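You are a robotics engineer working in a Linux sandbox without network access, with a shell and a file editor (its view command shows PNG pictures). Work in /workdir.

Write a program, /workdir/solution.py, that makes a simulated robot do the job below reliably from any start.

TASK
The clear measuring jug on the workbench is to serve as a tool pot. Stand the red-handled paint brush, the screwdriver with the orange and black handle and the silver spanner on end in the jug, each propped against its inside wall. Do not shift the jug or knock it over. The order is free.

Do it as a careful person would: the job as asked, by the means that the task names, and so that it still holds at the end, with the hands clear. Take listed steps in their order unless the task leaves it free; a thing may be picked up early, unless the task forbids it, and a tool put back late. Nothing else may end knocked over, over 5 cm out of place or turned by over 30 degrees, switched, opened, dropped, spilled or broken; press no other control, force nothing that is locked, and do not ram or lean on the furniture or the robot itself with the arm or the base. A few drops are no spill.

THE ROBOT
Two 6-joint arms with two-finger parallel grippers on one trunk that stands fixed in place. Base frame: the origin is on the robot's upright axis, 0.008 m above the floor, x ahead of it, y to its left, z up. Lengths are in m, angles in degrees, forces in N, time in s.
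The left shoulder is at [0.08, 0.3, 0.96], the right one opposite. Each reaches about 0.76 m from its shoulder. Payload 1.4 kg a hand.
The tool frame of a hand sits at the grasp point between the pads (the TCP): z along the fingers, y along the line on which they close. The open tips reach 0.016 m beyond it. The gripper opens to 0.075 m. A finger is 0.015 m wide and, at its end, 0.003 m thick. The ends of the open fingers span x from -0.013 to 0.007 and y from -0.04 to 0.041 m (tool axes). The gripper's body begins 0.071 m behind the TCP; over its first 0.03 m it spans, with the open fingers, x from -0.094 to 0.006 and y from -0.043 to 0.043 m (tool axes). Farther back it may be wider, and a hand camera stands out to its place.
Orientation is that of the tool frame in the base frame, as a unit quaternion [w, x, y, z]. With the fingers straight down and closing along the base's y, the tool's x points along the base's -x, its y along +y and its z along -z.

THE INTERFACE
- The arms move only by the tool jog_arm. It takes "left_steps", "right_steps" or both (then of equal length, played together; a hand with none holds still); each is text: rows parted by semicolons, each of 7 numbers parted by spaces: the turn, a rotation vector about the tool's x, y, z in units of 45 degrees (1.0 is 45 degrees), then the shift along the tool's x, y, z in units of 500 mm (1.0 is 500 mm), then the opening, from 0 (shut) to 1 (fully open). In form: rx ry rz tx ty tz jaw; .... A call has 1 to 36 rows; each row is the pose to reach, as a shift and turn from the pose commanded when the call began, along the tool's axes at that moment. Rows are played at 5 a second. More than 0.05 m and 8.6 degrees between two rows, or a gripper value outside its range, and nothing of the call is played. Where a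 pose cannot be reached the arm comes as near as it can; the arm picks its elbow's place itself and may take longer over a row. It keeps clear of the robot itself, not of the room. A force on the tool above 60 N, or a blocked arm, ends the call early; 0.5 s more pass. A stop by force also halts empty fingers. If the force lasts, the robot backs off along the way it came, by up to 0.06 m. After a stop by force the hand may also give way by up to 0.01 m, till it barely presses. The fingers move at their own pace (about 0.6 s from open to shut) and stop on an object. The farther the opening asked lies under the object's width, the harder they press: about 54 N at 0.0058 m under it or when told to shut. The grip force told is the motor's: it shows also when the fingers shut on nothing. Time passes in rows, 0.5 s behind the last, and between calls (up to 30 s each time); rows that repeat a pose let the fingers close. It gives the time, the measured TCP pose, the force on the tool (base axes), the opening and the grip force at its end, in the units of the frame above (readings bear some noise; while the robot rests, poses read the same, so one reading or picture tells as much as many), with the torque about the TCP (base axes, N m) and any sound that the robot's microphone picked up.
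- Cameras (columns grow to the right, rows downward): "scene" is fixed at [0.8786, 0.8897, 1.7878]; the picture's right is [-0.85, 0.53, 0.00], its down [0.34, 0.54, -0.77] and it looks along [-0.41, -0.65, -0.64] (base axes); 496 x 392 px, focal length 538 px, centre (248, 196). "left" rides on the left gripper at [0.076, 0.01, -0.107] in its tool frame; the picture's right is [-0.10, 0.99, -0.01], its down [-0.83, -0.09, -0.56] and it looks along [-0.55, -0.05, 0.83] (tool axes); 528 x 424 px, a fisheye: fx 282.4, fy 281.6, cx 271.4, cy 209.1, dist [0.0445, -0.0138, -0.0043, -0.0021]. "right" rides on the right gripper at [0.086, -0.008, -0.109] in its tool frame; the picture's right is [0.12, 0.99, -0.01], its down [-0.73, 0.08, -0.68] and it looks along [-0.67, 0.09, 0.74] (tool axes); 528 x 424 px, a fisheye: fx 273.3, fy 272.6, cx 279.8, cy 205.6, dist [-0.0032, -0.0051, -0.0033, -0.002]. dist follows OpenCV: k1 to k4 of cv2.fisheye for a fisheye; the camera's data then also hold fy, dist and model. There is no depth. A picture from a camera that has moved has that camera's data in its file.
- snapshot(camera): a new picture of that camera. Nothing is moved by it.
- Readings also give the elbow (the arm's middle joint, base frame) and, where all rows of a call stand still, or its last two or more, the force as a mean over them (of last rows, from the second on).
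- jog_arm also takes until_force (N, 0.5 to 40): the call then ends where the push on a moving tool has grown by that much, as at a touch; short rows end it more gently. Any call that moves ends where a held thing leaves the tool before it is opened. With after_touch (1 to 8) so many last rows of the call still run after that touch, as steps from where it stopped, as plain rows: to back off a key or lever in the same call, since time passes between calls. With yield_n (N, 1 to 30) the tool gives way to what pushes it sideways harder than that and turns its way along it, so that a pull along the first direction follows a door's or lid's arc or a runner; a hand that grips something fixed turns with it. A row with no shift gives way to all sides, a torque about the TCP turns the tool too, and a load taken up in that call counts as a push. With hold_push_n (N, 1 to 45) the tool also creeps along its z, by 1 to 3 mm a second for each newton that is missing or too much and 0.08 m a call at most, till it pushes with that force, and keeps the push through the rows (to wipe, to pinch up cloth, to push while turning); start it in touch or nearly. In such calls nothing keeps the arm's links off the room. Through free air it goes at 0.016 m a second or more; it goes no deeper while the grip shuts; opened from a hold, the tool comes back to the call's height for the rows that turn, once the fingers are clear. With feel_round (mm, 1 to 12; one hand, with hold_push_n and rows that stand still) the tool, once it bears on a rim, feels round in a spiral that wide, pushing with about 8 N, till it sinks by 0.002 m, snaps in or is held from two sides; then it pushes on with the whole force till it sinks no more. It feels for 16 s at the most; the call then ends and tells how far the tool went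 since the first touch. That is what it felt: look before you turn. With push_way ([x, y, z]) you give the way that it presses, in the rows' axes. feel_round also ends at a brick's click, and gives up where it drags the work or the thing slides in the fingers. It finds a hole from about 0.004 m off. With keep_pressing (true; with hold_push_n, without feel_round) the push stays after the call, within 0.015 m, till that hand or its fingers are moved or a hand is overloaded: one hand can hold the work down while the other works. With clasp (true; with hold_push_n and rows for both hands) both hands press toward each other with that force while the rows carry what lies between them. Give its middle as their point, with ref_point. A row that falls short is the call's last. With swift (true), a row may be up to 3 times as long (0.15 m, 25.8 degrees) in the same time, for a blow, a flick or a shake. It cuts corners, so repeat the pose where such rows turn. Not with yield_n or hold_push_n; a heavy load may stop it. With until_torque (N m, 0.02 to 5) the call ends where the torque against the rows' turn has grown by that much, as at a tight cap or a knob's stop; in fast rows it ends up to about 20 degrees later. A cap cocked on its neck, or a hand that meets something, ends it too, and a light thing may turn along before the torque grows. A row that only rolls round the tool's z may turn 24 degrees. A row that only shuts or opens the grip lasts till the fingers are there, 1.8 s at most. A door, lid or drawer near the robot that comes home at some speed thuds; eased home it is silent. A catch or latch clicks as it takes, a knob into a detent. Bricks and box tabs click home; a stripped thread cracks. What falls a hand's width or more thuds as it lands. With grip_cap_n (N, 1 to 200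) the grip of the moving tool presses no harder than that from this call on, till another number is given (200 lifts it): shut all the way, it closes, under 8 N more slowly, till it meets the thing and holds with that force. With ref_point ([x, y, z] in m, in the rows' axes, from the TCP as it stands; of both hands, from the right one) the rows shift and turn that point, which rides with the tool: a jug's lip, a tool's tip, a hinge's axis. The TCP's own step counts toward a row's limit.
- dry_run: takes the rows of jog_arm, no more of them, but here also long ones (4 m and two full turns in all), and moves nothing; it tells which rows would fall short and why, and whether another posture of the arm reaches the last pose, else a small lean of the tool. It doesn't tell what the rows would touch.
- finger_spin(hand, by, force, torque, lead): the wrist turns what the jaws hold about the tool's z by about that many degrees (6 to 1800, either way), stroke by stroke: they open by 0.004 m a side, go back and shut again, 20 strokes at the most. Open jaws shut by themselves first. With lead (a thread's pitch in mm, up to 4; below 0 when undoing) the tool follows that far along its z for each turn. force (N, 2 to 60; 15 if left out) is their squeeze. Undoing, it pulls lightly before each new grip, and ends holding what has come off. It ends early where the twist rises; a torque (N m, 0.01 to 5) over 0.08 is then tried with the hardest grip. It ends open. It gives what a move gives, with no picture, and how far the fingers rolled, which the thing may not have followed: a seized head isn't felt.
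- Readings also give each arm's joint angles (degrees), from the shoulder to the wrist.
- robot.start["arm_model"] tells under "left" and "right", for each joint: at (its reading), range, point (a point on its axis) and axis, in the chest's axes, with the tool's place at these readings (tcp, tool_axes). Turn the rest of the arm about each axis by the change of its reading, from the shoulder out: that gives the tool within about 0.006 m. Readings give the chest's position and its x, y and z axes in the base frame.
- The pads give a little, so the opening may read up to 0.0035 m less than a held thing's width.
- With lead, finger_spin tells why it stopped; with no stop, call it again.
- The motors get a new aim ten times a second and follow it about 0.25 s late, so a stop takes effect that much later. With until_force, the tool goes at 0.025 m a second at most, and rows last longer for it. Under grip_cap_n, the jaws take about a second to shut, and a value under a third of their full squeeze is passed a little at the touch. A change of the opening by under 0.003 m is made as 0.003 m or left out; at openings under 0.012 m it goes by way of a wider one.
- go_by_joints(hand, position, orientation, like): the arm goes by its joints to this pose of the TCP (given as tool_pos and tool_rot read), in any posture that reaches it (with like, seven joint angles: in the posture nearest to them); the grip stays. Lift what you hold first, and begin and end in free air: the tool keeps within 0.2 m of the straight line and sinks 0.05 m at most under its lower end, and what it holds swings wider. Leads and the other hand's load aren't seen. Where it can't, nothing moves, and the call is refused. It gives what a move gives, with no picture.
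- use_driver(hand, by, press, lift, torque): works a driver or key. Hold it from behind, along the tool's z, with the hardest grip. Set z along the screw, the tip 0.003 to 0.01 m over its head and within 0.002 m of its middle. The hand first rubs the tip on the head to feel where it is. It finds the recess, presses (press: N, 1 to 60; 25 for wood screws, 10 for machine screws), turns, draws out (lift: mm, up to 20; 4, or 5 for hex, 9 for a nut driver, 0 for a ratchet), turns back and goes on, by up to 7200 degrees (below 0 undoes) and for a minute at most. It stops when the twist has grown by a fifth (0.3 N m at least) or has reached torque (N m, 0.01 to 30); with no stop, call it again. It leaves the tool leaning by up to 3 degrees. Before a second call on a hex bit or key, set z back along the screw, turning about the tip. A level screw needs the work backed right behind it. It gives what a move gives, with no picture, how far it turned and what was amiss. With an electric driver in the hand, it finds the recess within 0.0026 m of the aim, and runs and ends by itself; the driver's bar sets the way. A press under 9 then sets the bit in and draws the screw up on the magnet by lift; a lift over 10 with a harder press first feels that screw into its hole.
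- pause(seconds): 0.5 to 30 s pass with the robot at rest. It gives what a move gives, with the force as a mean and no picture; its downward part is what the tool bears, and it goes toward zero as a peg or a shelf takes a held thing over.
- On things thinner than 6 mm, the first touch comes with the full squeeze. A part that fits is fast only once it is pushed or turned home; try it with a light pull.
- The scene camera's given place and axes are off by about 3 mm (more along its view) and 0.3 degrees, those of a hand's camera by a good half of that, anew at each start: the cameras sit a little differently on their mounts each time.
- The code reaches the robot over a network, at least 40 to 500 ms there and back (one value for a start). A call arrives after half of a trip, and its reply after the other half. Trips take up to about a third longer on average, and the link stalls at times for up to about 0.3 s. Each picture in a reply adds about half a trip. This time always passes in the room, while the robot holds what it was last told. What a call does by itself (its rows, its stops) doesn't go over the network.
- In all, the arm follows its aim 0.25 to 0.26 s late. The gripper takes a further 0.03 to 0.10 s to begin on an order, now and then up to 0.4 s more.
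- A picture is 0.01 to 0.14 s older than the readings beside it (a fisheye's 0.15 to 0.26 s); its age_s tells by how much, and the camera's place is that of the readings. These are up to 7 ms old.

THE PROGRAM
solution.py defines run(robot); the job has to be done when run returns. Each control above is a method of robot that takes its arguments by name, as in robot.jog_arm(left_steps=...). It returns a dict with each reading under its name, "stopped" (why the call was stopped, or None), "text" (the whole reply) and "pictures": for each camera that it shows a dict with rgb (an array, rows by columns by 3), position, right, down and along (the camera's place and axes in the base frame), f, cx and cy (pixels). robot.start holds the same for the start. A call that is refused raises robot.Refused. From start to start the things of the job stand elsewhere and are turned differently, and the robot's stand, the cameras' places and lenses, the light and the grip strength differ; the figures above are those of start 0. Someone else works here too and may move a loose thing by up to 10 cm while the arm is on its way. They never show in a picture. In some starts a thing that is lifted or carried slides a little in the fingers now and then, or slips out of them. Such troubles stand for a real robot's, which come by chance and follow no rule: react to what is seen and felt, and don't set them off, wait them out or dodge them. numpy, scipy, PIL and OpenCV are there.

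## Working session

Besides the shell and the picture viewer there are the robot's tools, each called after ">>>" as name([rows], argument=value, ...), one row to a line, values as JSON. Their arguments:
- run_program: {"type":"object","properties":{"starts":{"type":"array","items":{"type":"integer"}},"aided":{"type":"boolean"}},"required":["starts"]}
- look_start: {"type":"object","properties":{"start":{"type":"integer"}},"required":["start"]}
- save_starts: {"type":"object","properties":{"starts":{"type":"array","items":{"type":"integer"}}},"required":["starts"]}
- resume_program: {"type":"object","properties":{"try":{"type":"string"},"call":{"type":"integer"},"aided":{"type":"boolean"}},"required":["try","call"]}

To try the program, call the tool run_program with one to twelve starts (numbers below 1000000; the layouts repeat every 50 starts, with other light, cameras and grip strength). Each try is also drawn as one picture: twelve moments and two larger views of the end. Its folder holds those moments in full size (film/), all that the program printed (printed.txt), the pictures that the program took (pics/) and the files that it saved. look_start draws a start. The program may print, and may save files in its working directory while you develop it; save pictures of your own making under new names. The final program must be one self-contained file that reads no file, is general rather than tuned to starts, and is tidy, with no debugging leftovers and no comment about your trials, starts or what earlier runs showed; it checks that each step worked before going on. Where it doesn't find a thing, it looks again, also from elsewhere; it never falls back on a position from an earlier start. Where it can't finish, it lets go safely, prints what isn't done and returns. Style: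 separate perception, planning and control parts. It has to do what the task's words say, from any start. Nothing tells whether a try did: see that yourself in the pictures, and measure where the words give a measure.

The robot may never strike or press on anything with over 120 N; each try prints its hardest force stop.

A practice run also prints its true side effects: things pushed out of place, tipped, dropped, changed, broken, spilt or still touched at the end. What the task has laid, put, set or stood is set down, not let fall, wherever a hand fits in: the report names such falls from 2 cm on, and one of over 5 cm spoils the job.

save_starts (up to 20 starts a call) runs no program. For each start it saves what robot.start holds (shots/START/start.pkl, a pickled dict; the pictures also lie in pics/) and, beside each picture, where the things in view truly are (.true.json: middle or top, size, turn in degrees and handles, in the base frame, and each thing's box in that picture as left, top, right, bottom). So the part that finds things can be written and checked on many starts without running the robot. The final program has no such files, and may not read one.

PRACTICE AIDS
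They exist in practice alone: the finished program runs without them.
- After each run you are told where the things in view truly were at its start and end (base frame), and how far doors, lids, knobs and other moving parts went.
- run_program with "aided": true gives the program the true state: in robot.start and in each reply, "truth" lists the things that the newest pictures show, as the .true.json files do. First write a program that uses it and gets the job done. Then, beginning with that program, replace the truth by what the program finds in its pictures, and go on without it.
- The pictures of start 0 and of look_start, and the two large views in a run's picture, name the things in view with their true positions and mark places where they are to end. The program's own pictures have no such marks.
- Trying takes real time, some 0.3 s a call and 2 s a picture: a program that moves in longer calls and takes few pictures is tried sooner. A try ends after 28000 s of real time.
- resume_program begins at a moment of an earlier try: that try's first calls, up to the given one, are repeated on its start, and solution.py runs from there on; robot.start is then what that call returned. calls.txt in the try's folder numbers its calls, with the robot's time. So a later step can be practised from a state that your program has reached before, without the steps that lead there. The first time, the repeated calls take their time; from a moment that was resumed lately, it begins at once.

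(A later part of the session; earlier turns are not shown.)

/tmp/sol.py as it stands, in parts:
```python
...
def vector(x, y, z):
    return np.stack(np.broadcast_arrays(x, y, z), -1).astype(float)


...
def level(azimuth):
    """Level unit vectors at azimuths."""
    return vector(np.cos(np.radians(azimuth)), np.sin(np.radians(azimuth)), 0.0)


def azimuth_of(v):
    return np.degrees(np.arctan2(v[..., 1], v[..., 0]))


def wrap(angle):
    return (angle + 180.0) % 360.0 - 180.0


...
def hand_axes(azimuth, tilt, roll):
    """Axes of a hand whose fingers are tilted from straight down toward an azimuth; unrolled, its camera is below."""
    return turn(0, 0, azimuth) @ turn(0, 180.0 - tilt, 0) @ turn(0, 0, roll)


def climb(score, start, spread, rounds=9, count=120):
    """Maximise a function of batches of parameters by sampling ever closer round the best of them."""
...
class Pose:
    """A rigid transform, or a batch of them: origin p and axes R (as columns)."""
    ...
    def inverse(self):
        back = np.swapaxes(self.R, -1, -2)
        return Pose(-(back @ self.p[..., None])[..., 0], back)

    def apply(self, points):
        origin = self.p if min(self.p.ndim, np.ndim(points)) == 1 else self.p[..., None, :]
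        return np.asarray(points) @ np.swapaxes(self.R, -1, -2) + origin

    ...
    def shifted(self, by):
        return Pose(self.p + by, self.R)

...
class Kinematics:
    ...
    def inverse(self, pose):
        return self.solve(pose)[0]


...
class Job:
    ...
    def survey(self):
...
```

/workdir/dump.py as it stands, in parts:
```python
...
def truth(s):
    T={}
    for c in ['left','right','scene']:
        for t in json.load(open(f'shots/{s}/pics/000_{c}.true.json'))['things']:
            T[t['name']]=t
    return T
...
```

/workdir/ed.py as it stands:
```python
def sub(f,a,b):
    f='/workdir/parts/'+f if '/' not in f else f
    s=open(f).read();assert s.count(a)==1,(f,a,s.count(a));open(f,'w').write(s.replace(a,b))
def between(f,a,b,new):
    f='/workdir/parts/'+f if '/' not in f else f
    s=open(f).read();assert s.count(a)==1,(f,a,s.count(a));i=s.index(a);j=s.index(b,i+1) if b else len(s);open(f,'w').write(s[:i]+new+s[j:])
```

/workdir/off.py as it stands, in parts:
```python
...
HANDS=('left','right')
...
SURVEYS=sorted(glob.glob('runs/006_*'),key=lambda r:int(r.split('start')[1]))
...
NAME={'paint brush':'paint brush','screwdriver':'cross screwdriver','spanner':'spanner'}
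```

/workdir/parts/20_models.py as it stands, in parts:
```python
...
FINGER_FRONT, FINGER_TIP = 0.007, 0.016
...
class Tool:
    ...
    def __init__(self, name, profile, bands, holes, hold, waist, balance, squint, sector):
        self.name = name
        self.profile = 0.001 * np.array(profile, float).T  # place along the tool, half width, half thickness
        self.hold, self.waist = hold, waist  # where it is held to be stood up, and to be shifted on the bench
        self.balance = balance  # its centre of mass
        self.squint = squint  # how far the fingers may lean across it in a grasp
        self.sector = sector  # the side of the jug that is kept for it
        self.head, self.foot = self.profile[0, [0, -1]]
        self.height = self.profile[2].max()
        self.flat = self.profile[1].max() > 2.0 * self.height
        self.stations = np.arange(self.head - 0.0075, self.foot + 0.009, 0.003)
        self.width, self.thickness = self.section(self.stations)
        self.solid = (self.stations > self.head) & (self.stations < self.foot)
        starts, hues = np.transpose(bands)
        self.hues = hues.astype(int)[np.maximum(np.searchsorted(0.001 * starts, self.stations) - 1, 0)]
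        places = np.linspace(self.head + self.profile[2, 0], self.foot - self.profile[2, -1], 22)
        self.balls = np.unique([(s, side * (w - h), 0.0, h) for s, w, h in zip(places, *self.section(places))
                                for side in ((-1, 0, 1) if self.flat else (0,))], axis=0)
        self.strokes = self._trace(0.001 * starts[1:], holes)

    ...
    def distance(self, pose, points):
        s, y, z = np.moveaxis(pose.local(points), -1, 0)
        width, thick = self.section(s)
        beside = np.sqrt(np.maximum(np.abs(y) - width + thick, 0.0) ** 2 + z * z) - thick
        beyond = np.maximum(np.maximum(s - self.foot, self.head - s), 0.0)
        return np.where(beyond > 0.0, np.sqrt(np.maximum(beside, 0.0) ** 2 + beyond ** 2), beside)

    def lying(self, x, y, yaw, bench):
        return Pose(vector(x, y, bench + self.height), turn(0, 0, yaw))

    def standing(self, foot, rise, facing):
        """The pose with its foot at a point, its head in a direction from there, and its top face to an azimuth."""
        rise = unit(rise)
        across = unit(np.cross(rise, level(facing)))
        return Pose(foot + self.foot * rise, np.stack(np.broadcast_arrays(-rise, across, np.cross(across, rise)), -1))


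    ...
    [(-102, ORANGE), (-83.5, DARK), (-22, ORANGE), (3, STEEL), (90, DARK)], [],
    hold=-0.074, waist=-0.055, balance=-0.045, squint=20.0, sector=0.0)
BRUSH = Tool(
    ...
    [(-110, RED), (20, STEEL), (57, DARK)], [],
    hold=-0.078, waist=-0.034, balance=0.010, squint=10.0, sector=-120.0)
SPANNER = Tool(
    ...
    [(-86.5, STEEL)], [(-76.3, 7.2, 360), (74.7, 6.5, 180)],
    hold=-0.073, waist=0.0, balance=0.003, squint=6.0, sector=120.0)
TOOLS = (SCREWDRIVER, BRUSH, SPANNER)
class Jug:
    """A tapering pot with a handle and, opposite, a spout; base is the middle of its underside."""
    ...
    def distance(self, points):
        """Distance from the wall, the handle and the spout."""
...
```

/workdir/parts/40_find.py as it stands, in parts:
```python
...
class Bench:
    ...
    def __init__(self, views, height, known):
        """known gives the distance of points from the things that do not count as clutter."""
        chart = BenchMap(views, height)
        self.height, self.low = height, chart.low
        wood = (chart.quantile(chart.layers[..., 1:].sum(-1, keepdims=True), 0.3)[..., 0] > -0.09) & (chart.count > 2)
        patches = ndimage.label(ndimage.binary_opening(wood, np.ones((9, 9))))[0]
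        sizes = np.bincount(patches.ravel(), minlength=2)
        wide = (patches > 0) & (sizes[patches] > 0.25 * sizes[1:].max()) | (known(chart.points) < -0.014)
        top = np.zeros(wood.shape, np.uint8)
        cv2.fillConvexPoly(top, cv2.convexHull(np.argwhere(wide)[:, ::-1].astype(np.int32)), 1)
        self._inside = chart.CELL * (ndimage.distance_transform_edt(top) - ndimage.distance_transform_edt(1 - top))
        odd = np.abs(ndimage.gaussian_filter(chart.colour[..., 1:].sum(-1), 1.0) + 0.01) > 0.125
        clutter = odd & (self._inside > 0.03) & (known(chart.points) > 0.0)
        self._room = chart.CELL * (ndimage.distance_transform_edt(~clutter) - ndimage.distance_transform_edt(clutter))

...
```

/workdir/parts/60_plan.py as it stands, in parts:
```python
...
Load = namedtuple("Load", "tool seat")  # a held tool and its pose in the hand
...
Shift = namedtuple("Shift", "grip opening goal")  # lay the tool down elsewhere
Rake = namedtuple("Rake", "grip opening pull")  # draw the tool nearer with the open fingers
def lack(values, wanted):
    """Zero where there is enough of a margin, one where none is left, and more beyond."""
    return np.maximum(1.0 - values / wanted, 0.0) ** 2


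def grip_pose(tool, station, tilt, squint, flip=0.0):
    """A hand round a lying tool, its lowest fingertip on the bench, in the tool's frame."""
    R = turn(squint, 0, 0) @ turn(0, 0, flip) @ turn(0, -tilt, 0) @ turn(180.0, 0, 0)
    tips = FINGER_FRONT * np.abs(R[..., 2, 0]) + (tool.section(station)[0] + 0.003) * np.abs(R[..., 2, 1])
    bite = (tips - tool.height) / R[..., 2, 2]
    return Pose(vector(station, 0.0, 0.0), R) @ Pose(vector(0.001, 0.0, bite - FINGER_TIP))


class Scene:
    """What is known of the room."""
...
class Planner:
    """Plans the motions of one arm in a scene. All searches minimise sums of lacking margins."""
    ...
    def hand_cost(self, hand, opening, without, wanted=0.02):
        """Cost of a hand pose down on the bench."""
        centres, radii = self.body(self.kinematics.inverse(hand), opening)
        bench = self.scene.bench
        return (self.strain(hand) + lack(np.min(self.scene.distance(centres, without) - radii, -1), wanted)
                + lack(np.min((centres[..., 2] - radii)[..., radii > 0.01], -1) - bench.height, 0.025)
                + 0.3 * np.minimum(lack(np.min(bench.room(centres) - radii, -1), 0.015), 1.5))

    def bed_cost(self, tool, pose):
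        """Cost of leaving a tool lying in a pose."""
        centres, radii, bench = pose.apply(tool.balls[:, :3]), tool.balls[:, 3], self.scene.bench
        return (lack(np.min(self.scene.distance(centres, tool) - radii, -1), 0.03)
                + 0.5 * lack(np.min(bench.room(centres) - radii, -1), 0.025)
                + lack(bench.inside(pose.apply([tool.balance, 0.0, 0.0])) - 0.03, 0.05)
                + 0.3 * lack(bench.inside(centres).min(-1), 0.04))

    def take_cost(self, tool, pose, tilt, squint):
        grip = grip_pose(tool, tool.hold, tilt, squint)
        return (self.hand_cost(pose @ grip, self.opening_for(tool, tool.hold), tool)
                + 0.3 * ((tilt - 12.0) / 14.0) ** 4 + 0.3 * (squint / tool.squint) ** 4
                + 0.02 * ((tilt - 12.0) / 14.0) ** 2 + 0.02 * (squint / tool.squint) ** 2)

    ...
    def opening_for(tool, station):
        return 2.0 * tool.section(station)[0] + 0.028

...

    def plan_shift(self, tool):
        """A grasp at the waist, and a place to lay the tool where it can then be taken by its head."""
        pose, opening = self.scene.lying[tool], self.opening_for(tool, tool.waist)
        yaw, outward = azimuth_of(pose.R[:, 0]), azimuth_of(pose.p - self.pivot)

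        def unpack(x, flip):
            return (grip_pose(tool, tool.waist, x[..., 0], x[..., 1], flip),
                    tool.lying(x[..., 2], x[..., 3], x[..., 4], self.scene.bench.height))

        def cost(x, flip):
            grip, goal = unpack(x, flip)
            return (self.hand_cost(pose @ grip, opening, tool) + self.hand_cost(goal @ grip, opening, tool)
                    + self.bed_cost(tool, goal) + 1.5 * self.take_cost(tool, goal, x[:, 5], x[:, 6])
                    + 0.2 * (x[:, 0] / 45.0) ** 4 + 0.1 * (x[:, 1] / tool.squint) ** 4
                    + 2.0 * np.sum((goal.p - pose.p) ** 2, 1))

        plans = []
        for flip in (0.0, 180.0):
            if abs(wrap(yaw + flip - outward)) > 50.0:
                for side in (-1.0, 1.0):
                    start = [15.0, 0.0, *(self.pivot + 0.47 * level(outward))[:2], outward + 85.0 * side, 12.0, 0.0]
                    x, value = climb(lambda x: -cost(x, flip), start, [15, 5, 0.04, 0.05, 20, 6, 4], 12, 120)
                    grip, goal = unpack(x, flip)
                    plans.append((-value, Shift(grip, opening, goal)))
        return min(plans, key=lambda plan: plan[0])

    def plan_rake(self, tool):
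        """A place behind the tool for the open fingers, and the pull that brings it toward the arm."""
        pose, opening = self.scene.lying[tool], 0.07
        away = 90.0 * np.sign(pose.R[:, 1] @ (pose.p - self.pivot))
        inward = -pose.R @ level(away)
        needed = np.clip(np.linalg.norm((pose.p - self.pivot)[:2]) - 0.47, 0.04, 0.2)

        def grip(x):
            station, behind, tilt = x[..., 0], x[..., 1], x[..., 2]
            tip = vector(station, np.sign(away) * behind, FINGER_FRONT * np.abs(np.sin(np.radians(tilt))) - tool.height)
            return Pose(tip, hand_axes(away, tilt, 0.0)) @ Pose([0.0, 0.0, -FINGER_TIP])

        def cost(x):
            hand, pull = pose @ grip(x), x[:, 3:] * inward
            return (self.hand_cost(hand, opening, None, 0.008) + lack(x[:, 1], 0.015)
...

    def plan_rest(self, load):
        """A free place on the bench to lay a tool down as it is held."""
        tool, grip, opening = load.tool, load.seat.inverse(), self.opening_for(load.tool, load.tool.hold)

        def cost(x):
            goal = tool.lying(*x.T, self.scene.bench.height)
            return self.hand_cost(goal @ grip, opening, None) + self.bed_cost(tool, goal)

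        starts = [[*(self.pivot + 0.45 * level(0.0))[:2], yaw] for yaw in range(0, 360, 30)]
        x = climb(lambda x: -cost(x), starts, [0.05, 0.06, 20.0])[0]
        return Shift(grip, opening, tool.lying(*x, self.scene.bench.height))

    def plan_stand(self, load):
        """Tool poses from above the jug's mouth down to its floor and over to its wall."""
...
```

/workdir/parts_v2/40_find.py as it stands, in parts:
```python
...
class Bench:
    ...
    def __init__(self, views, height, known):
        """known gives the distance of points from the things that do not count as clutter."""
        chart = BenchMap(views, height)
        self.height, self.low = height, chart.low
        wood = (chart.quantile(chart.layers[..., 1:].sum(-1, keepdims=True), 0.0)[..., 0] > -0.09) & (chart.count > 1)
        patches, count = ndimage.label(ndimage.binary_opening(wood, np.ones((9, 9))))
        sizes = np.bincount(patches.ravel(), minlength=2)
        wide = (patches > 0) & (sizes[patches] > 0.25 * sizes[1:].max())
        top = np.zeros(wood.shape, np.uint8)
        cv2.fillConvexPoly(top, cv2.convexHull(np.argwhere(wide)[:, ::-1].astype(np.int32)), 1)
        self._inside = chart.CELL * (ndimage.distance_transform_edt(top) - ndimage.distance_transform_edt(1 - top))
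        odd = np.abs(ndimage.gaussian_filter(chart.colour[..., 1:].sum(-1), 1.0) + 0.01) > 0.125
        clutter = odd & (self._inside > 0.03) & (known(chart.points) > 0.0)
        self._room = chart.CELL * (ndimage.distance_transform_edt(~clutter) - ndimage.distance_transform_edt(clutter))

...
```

View /workdir/pics/c.png

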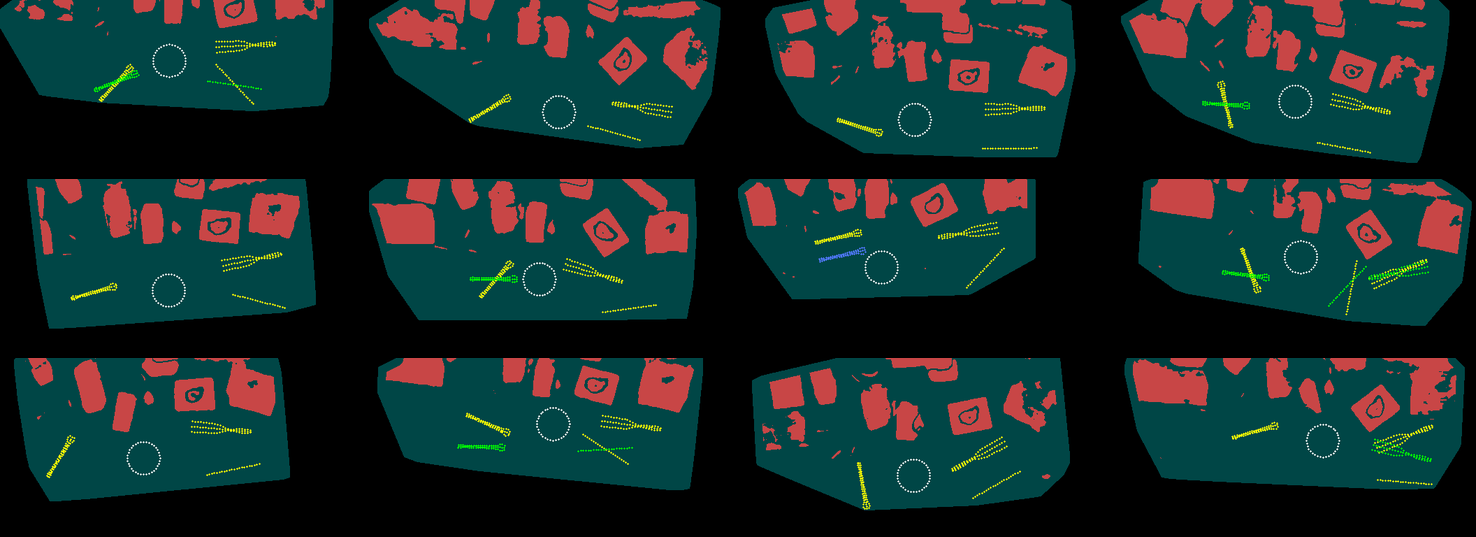

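```bash
cd /workdir && python - <<'EOF'
from ed import *
sub('40_find.py','(chart.count > 2)\n        patches','(chart.count > 1)\n        patches')
between('60_plan.py','    def plan_shift(self, tool):','    def plan_rest','''    def plan_shift(self, tool):
        """A grasp at the waist, and a place to lay the tool where it can then be taken by its head."""
        pose = self.scene.lying[tool]
        yaw, outward = azimuth_of(pose.R[:, 0]), azimuth_of(pose.p - self.pivot)
        opening = self.opening_for(tool, np.linspace(*tool.waist)).max()

        def unpack(x, flip):
            return (grip_pose(tool, np.clip(x[..., 7], *tool.waist), x[..., 0], x[..., 1], flip),
                    tool.lying(x[..., 2], x[..., 3], x[..., 4], self.scene.bench.height))

        def cost(x, flip):
            grip, goal = unpack(x, flip)
            return (self.hand_cost(pose @ grip, opening, tool) + self.hand_cost(goal @ grip, opening, tool)
                    + self.bed_cost(tool, goal) + 1.5 * self.take_cost(tool, goal, x[:, 5], x[:, 6])
                    + 0.2 * (x[:, 0] / 45.0) ** 4 + 0.1 * (x[:, 1] / tool.squint) ** 4
                    + 2.0 * np.sum((goal.p - pose.p) ** 2, 1) + 0.03 * ((x[:, 7] - tool.balance) / 0.04) ** 2)

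        plans = []
        for flip in (0.0, 180.0):
            if abs(wrap(yaw + flip - outward)) > 50.0:
                for heading in (outward - 85.0, outward + 85.0):
                    start = [15.0, 0.0, *(self.pivot + 0.47 * level(outward))[:2], heading, 12.0, 0.0, tool.balance]
                    x, value = climb(lambda x: -cost(x, flip), start, [15, 5, 0.04, 0.05, 20, 6, 4, 0.025], 12, 120)
                    grip, goal = unpack(x, flip)
                    plans.append((-value, Shift(grip, opening, goal)))
        return min(plans, key=lambda plan: plan[0])

    def plan_rake(self, tool):
        """A place behind the tool for both open fingers, or for one, and the pull that brings it toward the arm."""
        pose, opening = self.scene.lying[tool], 0.07
        away = 90.0 * np.sign(pose.R[:, 1] @ (pose.p - self.pivot))
        inward = -pose.R @ level(away)
        needed = np.clip(np.linalg.norm((pose.p - self.pivot)[:2]) - 0.48, 0.04, 0.2)

        def grip(x, roll):
            tip = [0.0, -np.sign(roll) * (opening / 2 + 0.003), FINGER_TIP] if roll else [FINGER_FRONT, 0.0, FINGER_TIP]
            spot = vector(x[..., 0], np.sign(away) * x[..., 1], -tool.height)
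            return Pose(spot, hand_axes(away, x[..., 2], roll)) @ Pose(np.negative(tip))

        def cost(x, roll):
            hand, pull = pose @ grip(x, roll), x[:, 3:] * inward
            return (self.hand_cost(hand, opening, None, 0.008) + lack(x[:, 1], 0.015)
                    + np.max([self.hand_cost(hand.shifted(share * pull), opening, tool)
                              + self.bed_cost(tool, pose.shifted(share * pull)) for share in (0.4, 0.7, 1.0)], 0)
                    + 0.2 * ((x[:, 0] - tool.balance) / (0.004 if roll else 0.02)) ** 2 + 0.15 * bool(roll)
                    + 10.0 * x[:, 1] ** 2 + 0.4 * (x[:, 3] / needed - 1.0) ** 2 + lack(x[:, 3] - 0.02, 0.02))

        plans = []
        for roll in (0.0, -90.0, 90.0):
            x, value = climb(lambda x: -cost(x, roll), [tool.balance, 0.04, 35.0, needed], [0.005, 0.01, 10.0, 0.03])
            plans.append((-value, Rake(grip(x, roll), opening, (x[3] + 0.008) * inward)))
        return min(plans, key=lambda plan: plan[0])

''')
sub('20_models.py','waist=-0.055','waist=(-0.075, -0.05)')
sub('20_models.py','waist=-0.034','waist=(-0.08, -0.032)')
sub('20_models.py','waist=0.0,','waist=(-0.045, 0.045),')
sub('20_models.py','# where it is held to be stood up, and to be shifted on the bench','# where it is held to be stood up, and the stretch for shifting it')
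EOF
cat dump.py | head -20
cat > t_lay.py <<'EOF'
# planner over all known layouts, from truth, with and without displaced tools
from t_plan import *
from dump import truth
from multiprocessing import Pool
s=survey(SURVEYS[0])
for c in s.C.values(): c.values=c.values*0
class FB:
    def __init__(s,z,x0): s.height=z;s.x0=x0
    def inside(s,p): return p[...,0]-s.x0
    def room(s,p): return np.ones(p.shape[:-1])
def one(a):
    n,move=a;T=truth(n);j=T['measuring jug'];z=j['foot_top_z'][0];rng=np.random.default_rng(n+move*100)
    jug=Jug([*(np.array(j['centre'])-.014*level(j['yaw']))[:2],z],j['yaw']);ly={}
    for t in TOOLS:
        if NAME[t.name] not in T: continue
        e=T[NAME[t.name]];ly[t]=t.lying(*e['centre'][:2],e['yaw'],z)
    sc=Scene(FB(z,min(p.apply(t.balls[:,:3])[:,0].min() for t,p in ly.items())-.03),jug,ly);res=[]
    for tool in list(ly):
        if move:
            while True:
                p=sc.lying[tool].shifted(.08*level(rng.uniform(0,360)));P=p.apply(tool.balls[:,:3])
                if sc.distance(P,tool).min()>.03 and sc.bench.inside(P).min()>0: sc.lying[tool]=p;break
        pls=[Planner(s.C[h],sc) for h in HANDS];out=[];p0=sc.lying[tool]
        for k in range(5):
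            pls.sort(key=lambda pl:np.linalg.norm(pl.pivot-sc.lying[tool].p));cs=[]
            for f,pl in [(f,pl) for f in (Planner.plan_take,Planner.plan_shift,Planner.plan_rake) for pl in pls]:
                c,p=f(pl,tool);cs.append(c)
                if c<pl.WORKABLE: out.append('%s%s%s %.2f'%(type(p).__name__,'1' if isinstance(p,Rake) and abs(p.grip.R[2,1])>.05 else '','' if pl is pls[0] else '*',c));break
            else: out.append('FAIL %s'%np.round(cs,1));break
            if isinstance(p,Take): break
            sc.lying[tool]=p.goal if isinstance(p,Shift) else sc.lying[tool].shifted(p.pull*(1-.008/np.linalg.norm(p.pull)))
        del sc.lying[tool]
        c2,path=pl.plan_stand(Load(tool,(p.grip if isinstance(p,Take) else grip_pose(tool,tool.hold,12,0)).inverse()));sc.standing[tool]=path[-1]
        if (not move and(any('Rake' in o for o in out) or c>.3)) or 'FAIL' in out[-1] or c2>.4 or len(out)>3: res.append('%d/%d %s %s yaw %d %s stand %.2f'%(n,move,tool.name,p0.p[:2],azimuth_of(p0.R[:,0]),out,c2))
    return res
if __name__=='__main__':
    for r in Pool(8).map(one,[(n,m) for m in (0,1) for n in range(40)]):
        for l in r: print(l)
EOF
nproc; OMP_NUM_THREADS=1 python t_lay.py; python t_plan.py
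```

```text
import pickle,json,glob,sys,os
import numpy as np
np.set_printoptions(precision=3,suppress=True)
def truth(s):
    T={}
    for c in ['left','right','scene']:
        for t in json.load(open(f'shots/{s}/pics/000_{c}.true.json'))['things']:
            T[t['name']]=t
    return T
if __name__=='__main__':
  names=set()
  for s in sorted(map(int,os.listdir('shots'))):
    d=pickle.load(open(f'shots/{s}/start.pkl','rb'))
    T=truth(s); names|=set(T)
    print(s,d['pictures']['scene']['position'],d['pictures']['scene']['along'],d['pictures']['scene']['f'],d['left_tool_pos'],d['right_tool_pos'])
    for n in T:
        if any(k in n for k in['jug','brush','screwdriver','spanner']):
            t=T[n];print('   ',n,t['centre'],t.get('size'),t.get('yaw'),t.get('tilt'),t.get('foot_top_z'),t.get('handles'))
  print(names)
2
2/0 screwdriver [ 0.422 -0.174] yaw -101 ['Take 0.56'] stand 0.00
3/0 paint brush [ 0.683 -0.218] yaw 92 ['Rake1 0.29', 'Take 0.00'] stand 0.01
5/0 screwdriver [ 0.459 -0.266] yaw -91 ['Take 0.48'] stand 0.00
13/0 paint brush [ 0.573 -0.227] yaw 103 ['Take 0.56'] stand 0.01
14/0 paint brush [ 0.491 -0.197] yaw -115 ['Take 0.55'] stand 0.01
19/0 spanner [0.496 0.3  ] yaw -126 ['Take 0.31'] stand 0.19
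21/0 paint brush [ 0.664 -0.179] yaw -82 ['Rake1 0.21', 'Take 0.02'] stand 0.01
21/0 spanner [0.656 0.284] yaw -78 ['Rake 0.09', 'Take 0.05'] stand 0.16
27/0 spanner [0.639 0.23 ] yaw -113 ['Rake 0.01', 'Shift 0.00', 'Take 0.00'] stand 0.16
33/0 paint brush [ 0.539 -0.261] yaw -106 ['Take 0.48'] stand 0.01
35/0 spanner [0.502 0.26 ] yaw -130 ['Take 0.57'] stand 0.21
39/0 paint brush [ 0.669 -0.158] yaw 123 ['Rake1 0.19', 'Shift 0.00', 'Take 0.00'] stand 0.00
3/1 paint brush [ 0.734 -0.28 ] yaw 92 ['FAIL [ 40.3 782.   16.9 151.8   2.4 197. ]'] stand 0.00
17/1 screwdriver [ 0.43  -0.141] yaw -69 ['FAIL [ 1.2 24.   0.9  3.2  4.9  6.2]'] stand 0.00
21/1 spanner [0.677 0.207] yaw -78 ['FAIL [ 11.5 470.1   5.9 130.7   0.9  51.4]'] stand 0.23
22/1 paint brush [ 0.623 -0.069] yaw 91 ['FAIL [  1.8 103.2   0.8  12.    1.1   3.4]'] stand 0.00
runs/006_start3 screwdriver ['Take 9.72', 'Shift 0.00', 'Take 0.00'] 0.2s
runs/006_start3 paint brush ['Take 18.10', 'Shift 7.22', 'Rake 0.60', 'Take 0.00'] 0.8s
runs/006_start3 spanner ['Take 5.13', 'Shift 0.00', 'Take 0.00'] 0.2s
runs/006_start9 spanner ['Take 17.25', 'Shift 0.00', 'Take 0.00'] 0.2s
runs/006_start18 spanner ['Take 10.36', 'Shift 0.00', 'Take 0.00'] 0.2s
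runs/006_start21 paint brush ['Take 16.25', 'Shift 4.71', 'Rake 0.27', 'Take 0.23'] 0.9s
runs/006_start21 spanner ['Take 8.16', 'Shift 3.61', 'Rake 0.07', 'Take 0.01'] 0.8s
runs/006_start23 screwdriver ['Take 8.63', 'Shift 0.00', 'Take 0.00'] 0.2s
runs/006_start23 paint brush ['Take 1.36', 'Shift 0.00', 'Take 0.00'] 0.4s
runs/006_start23 spanner ['Take 8.18', 'Shift 0.00', 'Take 0.00'] 0.2s
runs/006_start27 screwdriver ['Take 0.97', 'Shift 0.00', 'Take 0.00'] 0.2s
runs/006_start27 spanner ['Take 17.10', 'Shift 0.41', 'Take 0.00'] 0.5s
runs/006_start36 paint brush ['Take 6.02', 'Shift 0.02', 'Take 0.00'] 0.5s
```

```bash
cd /workdir && for d in runs/009_*; do echo -n "$d: "; grep "jug moved" $d/notes.txt | sed 's/.*jug moved//; s/  */ /g' | awk '{printf "%s | ", substr($0,1,26)}'; echo; done; for d in runs/009_*; do echo -n "$d: "; grep -B1 "held" $d/notes.txt | grep -o " w [0-9.]*\|held [a-z]*" | tr '\n' ' ' | sed 's/held //g; s/ w 0.0//g; s/screwdriver/s/g; s/paint/b/g; s/spanner/p/g'; echo; done; grep -h "touch" runs/009_start{0,1,2}/notes.txt | sed 's/  */ /g'; grep -h cpu runs/009_*/notes.txt | tr '\n' ' '
```

```text
runs/009_start0:  [ 2.6 -3.2 0. ] 0.6264606 |  [ 2.7 -2.9 0. ] 0.6348610 |  [4. 4.5 0. ] 0.5059243226 | 
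runs/009_start1:  [-0.7 -0. 0. ] 0.82601126 |  [-0.1 0.1 0. ] 0.79318726 |  [3.5 4.6 0. ] 0.724337944 | 
runs/009_start10:  [29.7 3.8 0. ] 0.68726226 |  [ 16.7 -10.4 0. ] 0.64681 |  [-76. -59.6 0. ] 0.302610 | 
runs/009_start2:  [ 0.8 -2.6 0. ] 0.7857805 |  [ 0.9 -1.5 0. ] 0.7868425 |  [3.8 8.4 0. ] 0.689497238 | 
runs/009_start5:  [-0.4 -1.2 0. ] 0.6882222 |  [-1.6 0.8 0. ] 0.74760432 |  [-0.9 -1.4 0. ] 0.7164089 |  [-1.5 -4.2 0. ] 0.6954416 | 
runs/009_start6:  [ 0.9 -0.8 0. ] 0.7789449 |  [0.3 0.5 0. ] 0.773904947 |  [ 1.7 -2.3 0. ] 0.5244581 | 
runs/009_start7:  [-2.1 -2. 0. ] 0.68657405 |  [-2. -1.6 0. ] 0.65483865 |  [-0. -2.1 0. ] 0.43851803 | 
runs/009_start8:  [-0.6 0.1 0. ] 0.75830337 |  [-0.7 0.1 0. ] 0.73782901 |  [0.5 2.8 0. ] 0.812265493 | 
runs/009_start0: 325 s 325 s 325 s 325 s 325 s 325 s 235 b 232 b 302 b 302 b 302 b 302 b 302 b 182 p 182 p 177 p 177 p 177 p 177 p 
runs/009_start1: 333 s 333 s 333 s 333 s 332 s 23 b 23 b 304 b 304 b 304 b 304 b 304 b 126 p 126 p 18 p 18 p 177 p 177 p 177 p 
runs/009_start10: 333 s 333 s 325 s 325 s 325 s 325 s 322 s 304 b  thing thing 304 b 304 b 304 b 18 p 18 p 18 p 18 p 18 p 
runs/009_start2: 33 s 33 s 326 s 326 s 326 s 326 s 326 s 231 b 231 b 299 b 299 b 299 b 299 b 299 b 18 p 18 p 18 p 18 p 18 p 
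runs/009_start5: 31 s 31 s 31 s 31 s 31 s 31 s 301 b 301 b 299 b 299 b 299 b 299 b 125 p 125 p 18 p 18 p 178 p 178 p 176 p 176 p 176 p 
runs/009_start6: 313 s 313 s 311 s 311 s 311 s 311 s 227 b 227 b 301 b 301 b 301 b 301 b 301 b 124 p  thing thing 124 p 124 p 178 p 178 p 178 p 178 p 178 p 178 p 178 p 
runs/009_start7: 315 s 315 s 315 s 315 s 315 s 315 s 3 b 3 b 3 b 3 b 3 b 179 p 179 p 179 p 179 p 179 p 
runs/009_start8: 316 s 316 s 316 s 316 s 316 s 306 b 306 b 305 b 305 b 305 b 126 p 126 p 181 p 181 p 18 p 18 p 18 p 
[41] touch [5.8 4.4 2.5 1.1 0.8 0.8] off [ 0.9 2.1 -0.9]
[71] touch [4.6 5.5 5.4 2.1 1.7 2. ] off [-3.5 0.2 2. ]
[84] touch [5. 3.7 3.5 3.5] off [-0.3 -0.3 -3.7]
[96] touch [6.8 4.1 3.8 3.1] off [ 1.4 -0.9 -3.7]
[107] touch [7.6 5.1 2.6 1.5 1.4] off [ 1.7 0.6 -1.4]
[138] touch [3.6 3.2 2.8 2.4] off [-2.5 0.4 -2.5]
[152] touch [ 6.1 3.7 0.6 0.3 -0. ] off [-0.1 -0.1 -0.3]
[181] touch [ 5.3 3.8 1. 0.1 -0.6 -1.1] off [0.8 1.3 0.2]
[45] touch [4.1 3.8 3.9 3.9] off [ 1.1 0.4 -3.9]
[72] touch [6.1 6.6 6. 4.5 4.7] off [-5.9 1.3 2.1]
[86] touch [5. 5. 4.8 4.7] off [-1. 0.4 -4.8]
[97] touch [4.7 4. 3.4 3.2] off [-0.7 -0.7 -3.3]
[109] touch [5.1 4.9 4.9 4.6] off [ 1.4 -1.7 -4.4]
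[139] touch [5.8 5.4 5. 4.5] off [-4.8 -0.2 -0.7]
[152] touch [5.9 1.2 1.2 1.1] off [-0. -0.6 -1.2]
[169] touch [6.7 6.6 6.7 4.9 2.7 1.9 1.9] off [ 1.1 -3. -2. ]
[180] touch [5.7 4.2 1.8 1.2 1.1] off [ 0.4 -0.1 -1.4]
[208] touch [ 5. 5.2 3.7 2. -1.4 -2.4 -2.7] off [ 2.5 -0.5 -0.3]
[39] touch [7. 3.9 3.6 3.1] off [-0.2 0.2 -3.3]
[50] touch [7. 3.9 3.4 2.9] off [-0.5 -0.3 -3.2]
[60] touch [5.7 3.6 3.3 3.1] off [ 1.3 1.5 -3.2]
[88] touch [6.9 5.7 4.8 4.8] off [-5.9 -0.3 1. ]
[101] touch [6.9 3.6 3.5 3.4] off [-1.2 0.4 -3. ]
[113] touch [5.7 4.2 3.9 3.7] off [-0.7 0.6 -3.8]
[123] touch [5.5 3.9 3.7 3.4] off [ 1.8 -0.7 -3.4]
[147] touch [7.4 6.9 6.5 6.1] off [-6.2 0.1 -1.7]
[164] touch [6.2 5.9 3.5 3.4 3.2] off [-0.9 0.5 -3.5]
[192] touch [ 6.5 5.4 4. 1.7 -1.2 -1.5 -2. ] off [ 1.8 -2.3 3.3]
[186] cpu 31.554404714 [213] cpu 33.171013908999996 [239] cpu 37.617241857 [197] cpu 31.909195155999996 [241] cpu 35.552853082 [312] cpu 42.848624293 [166] cpu 28.020096252000002 [175] cpu 29.623981622 
```

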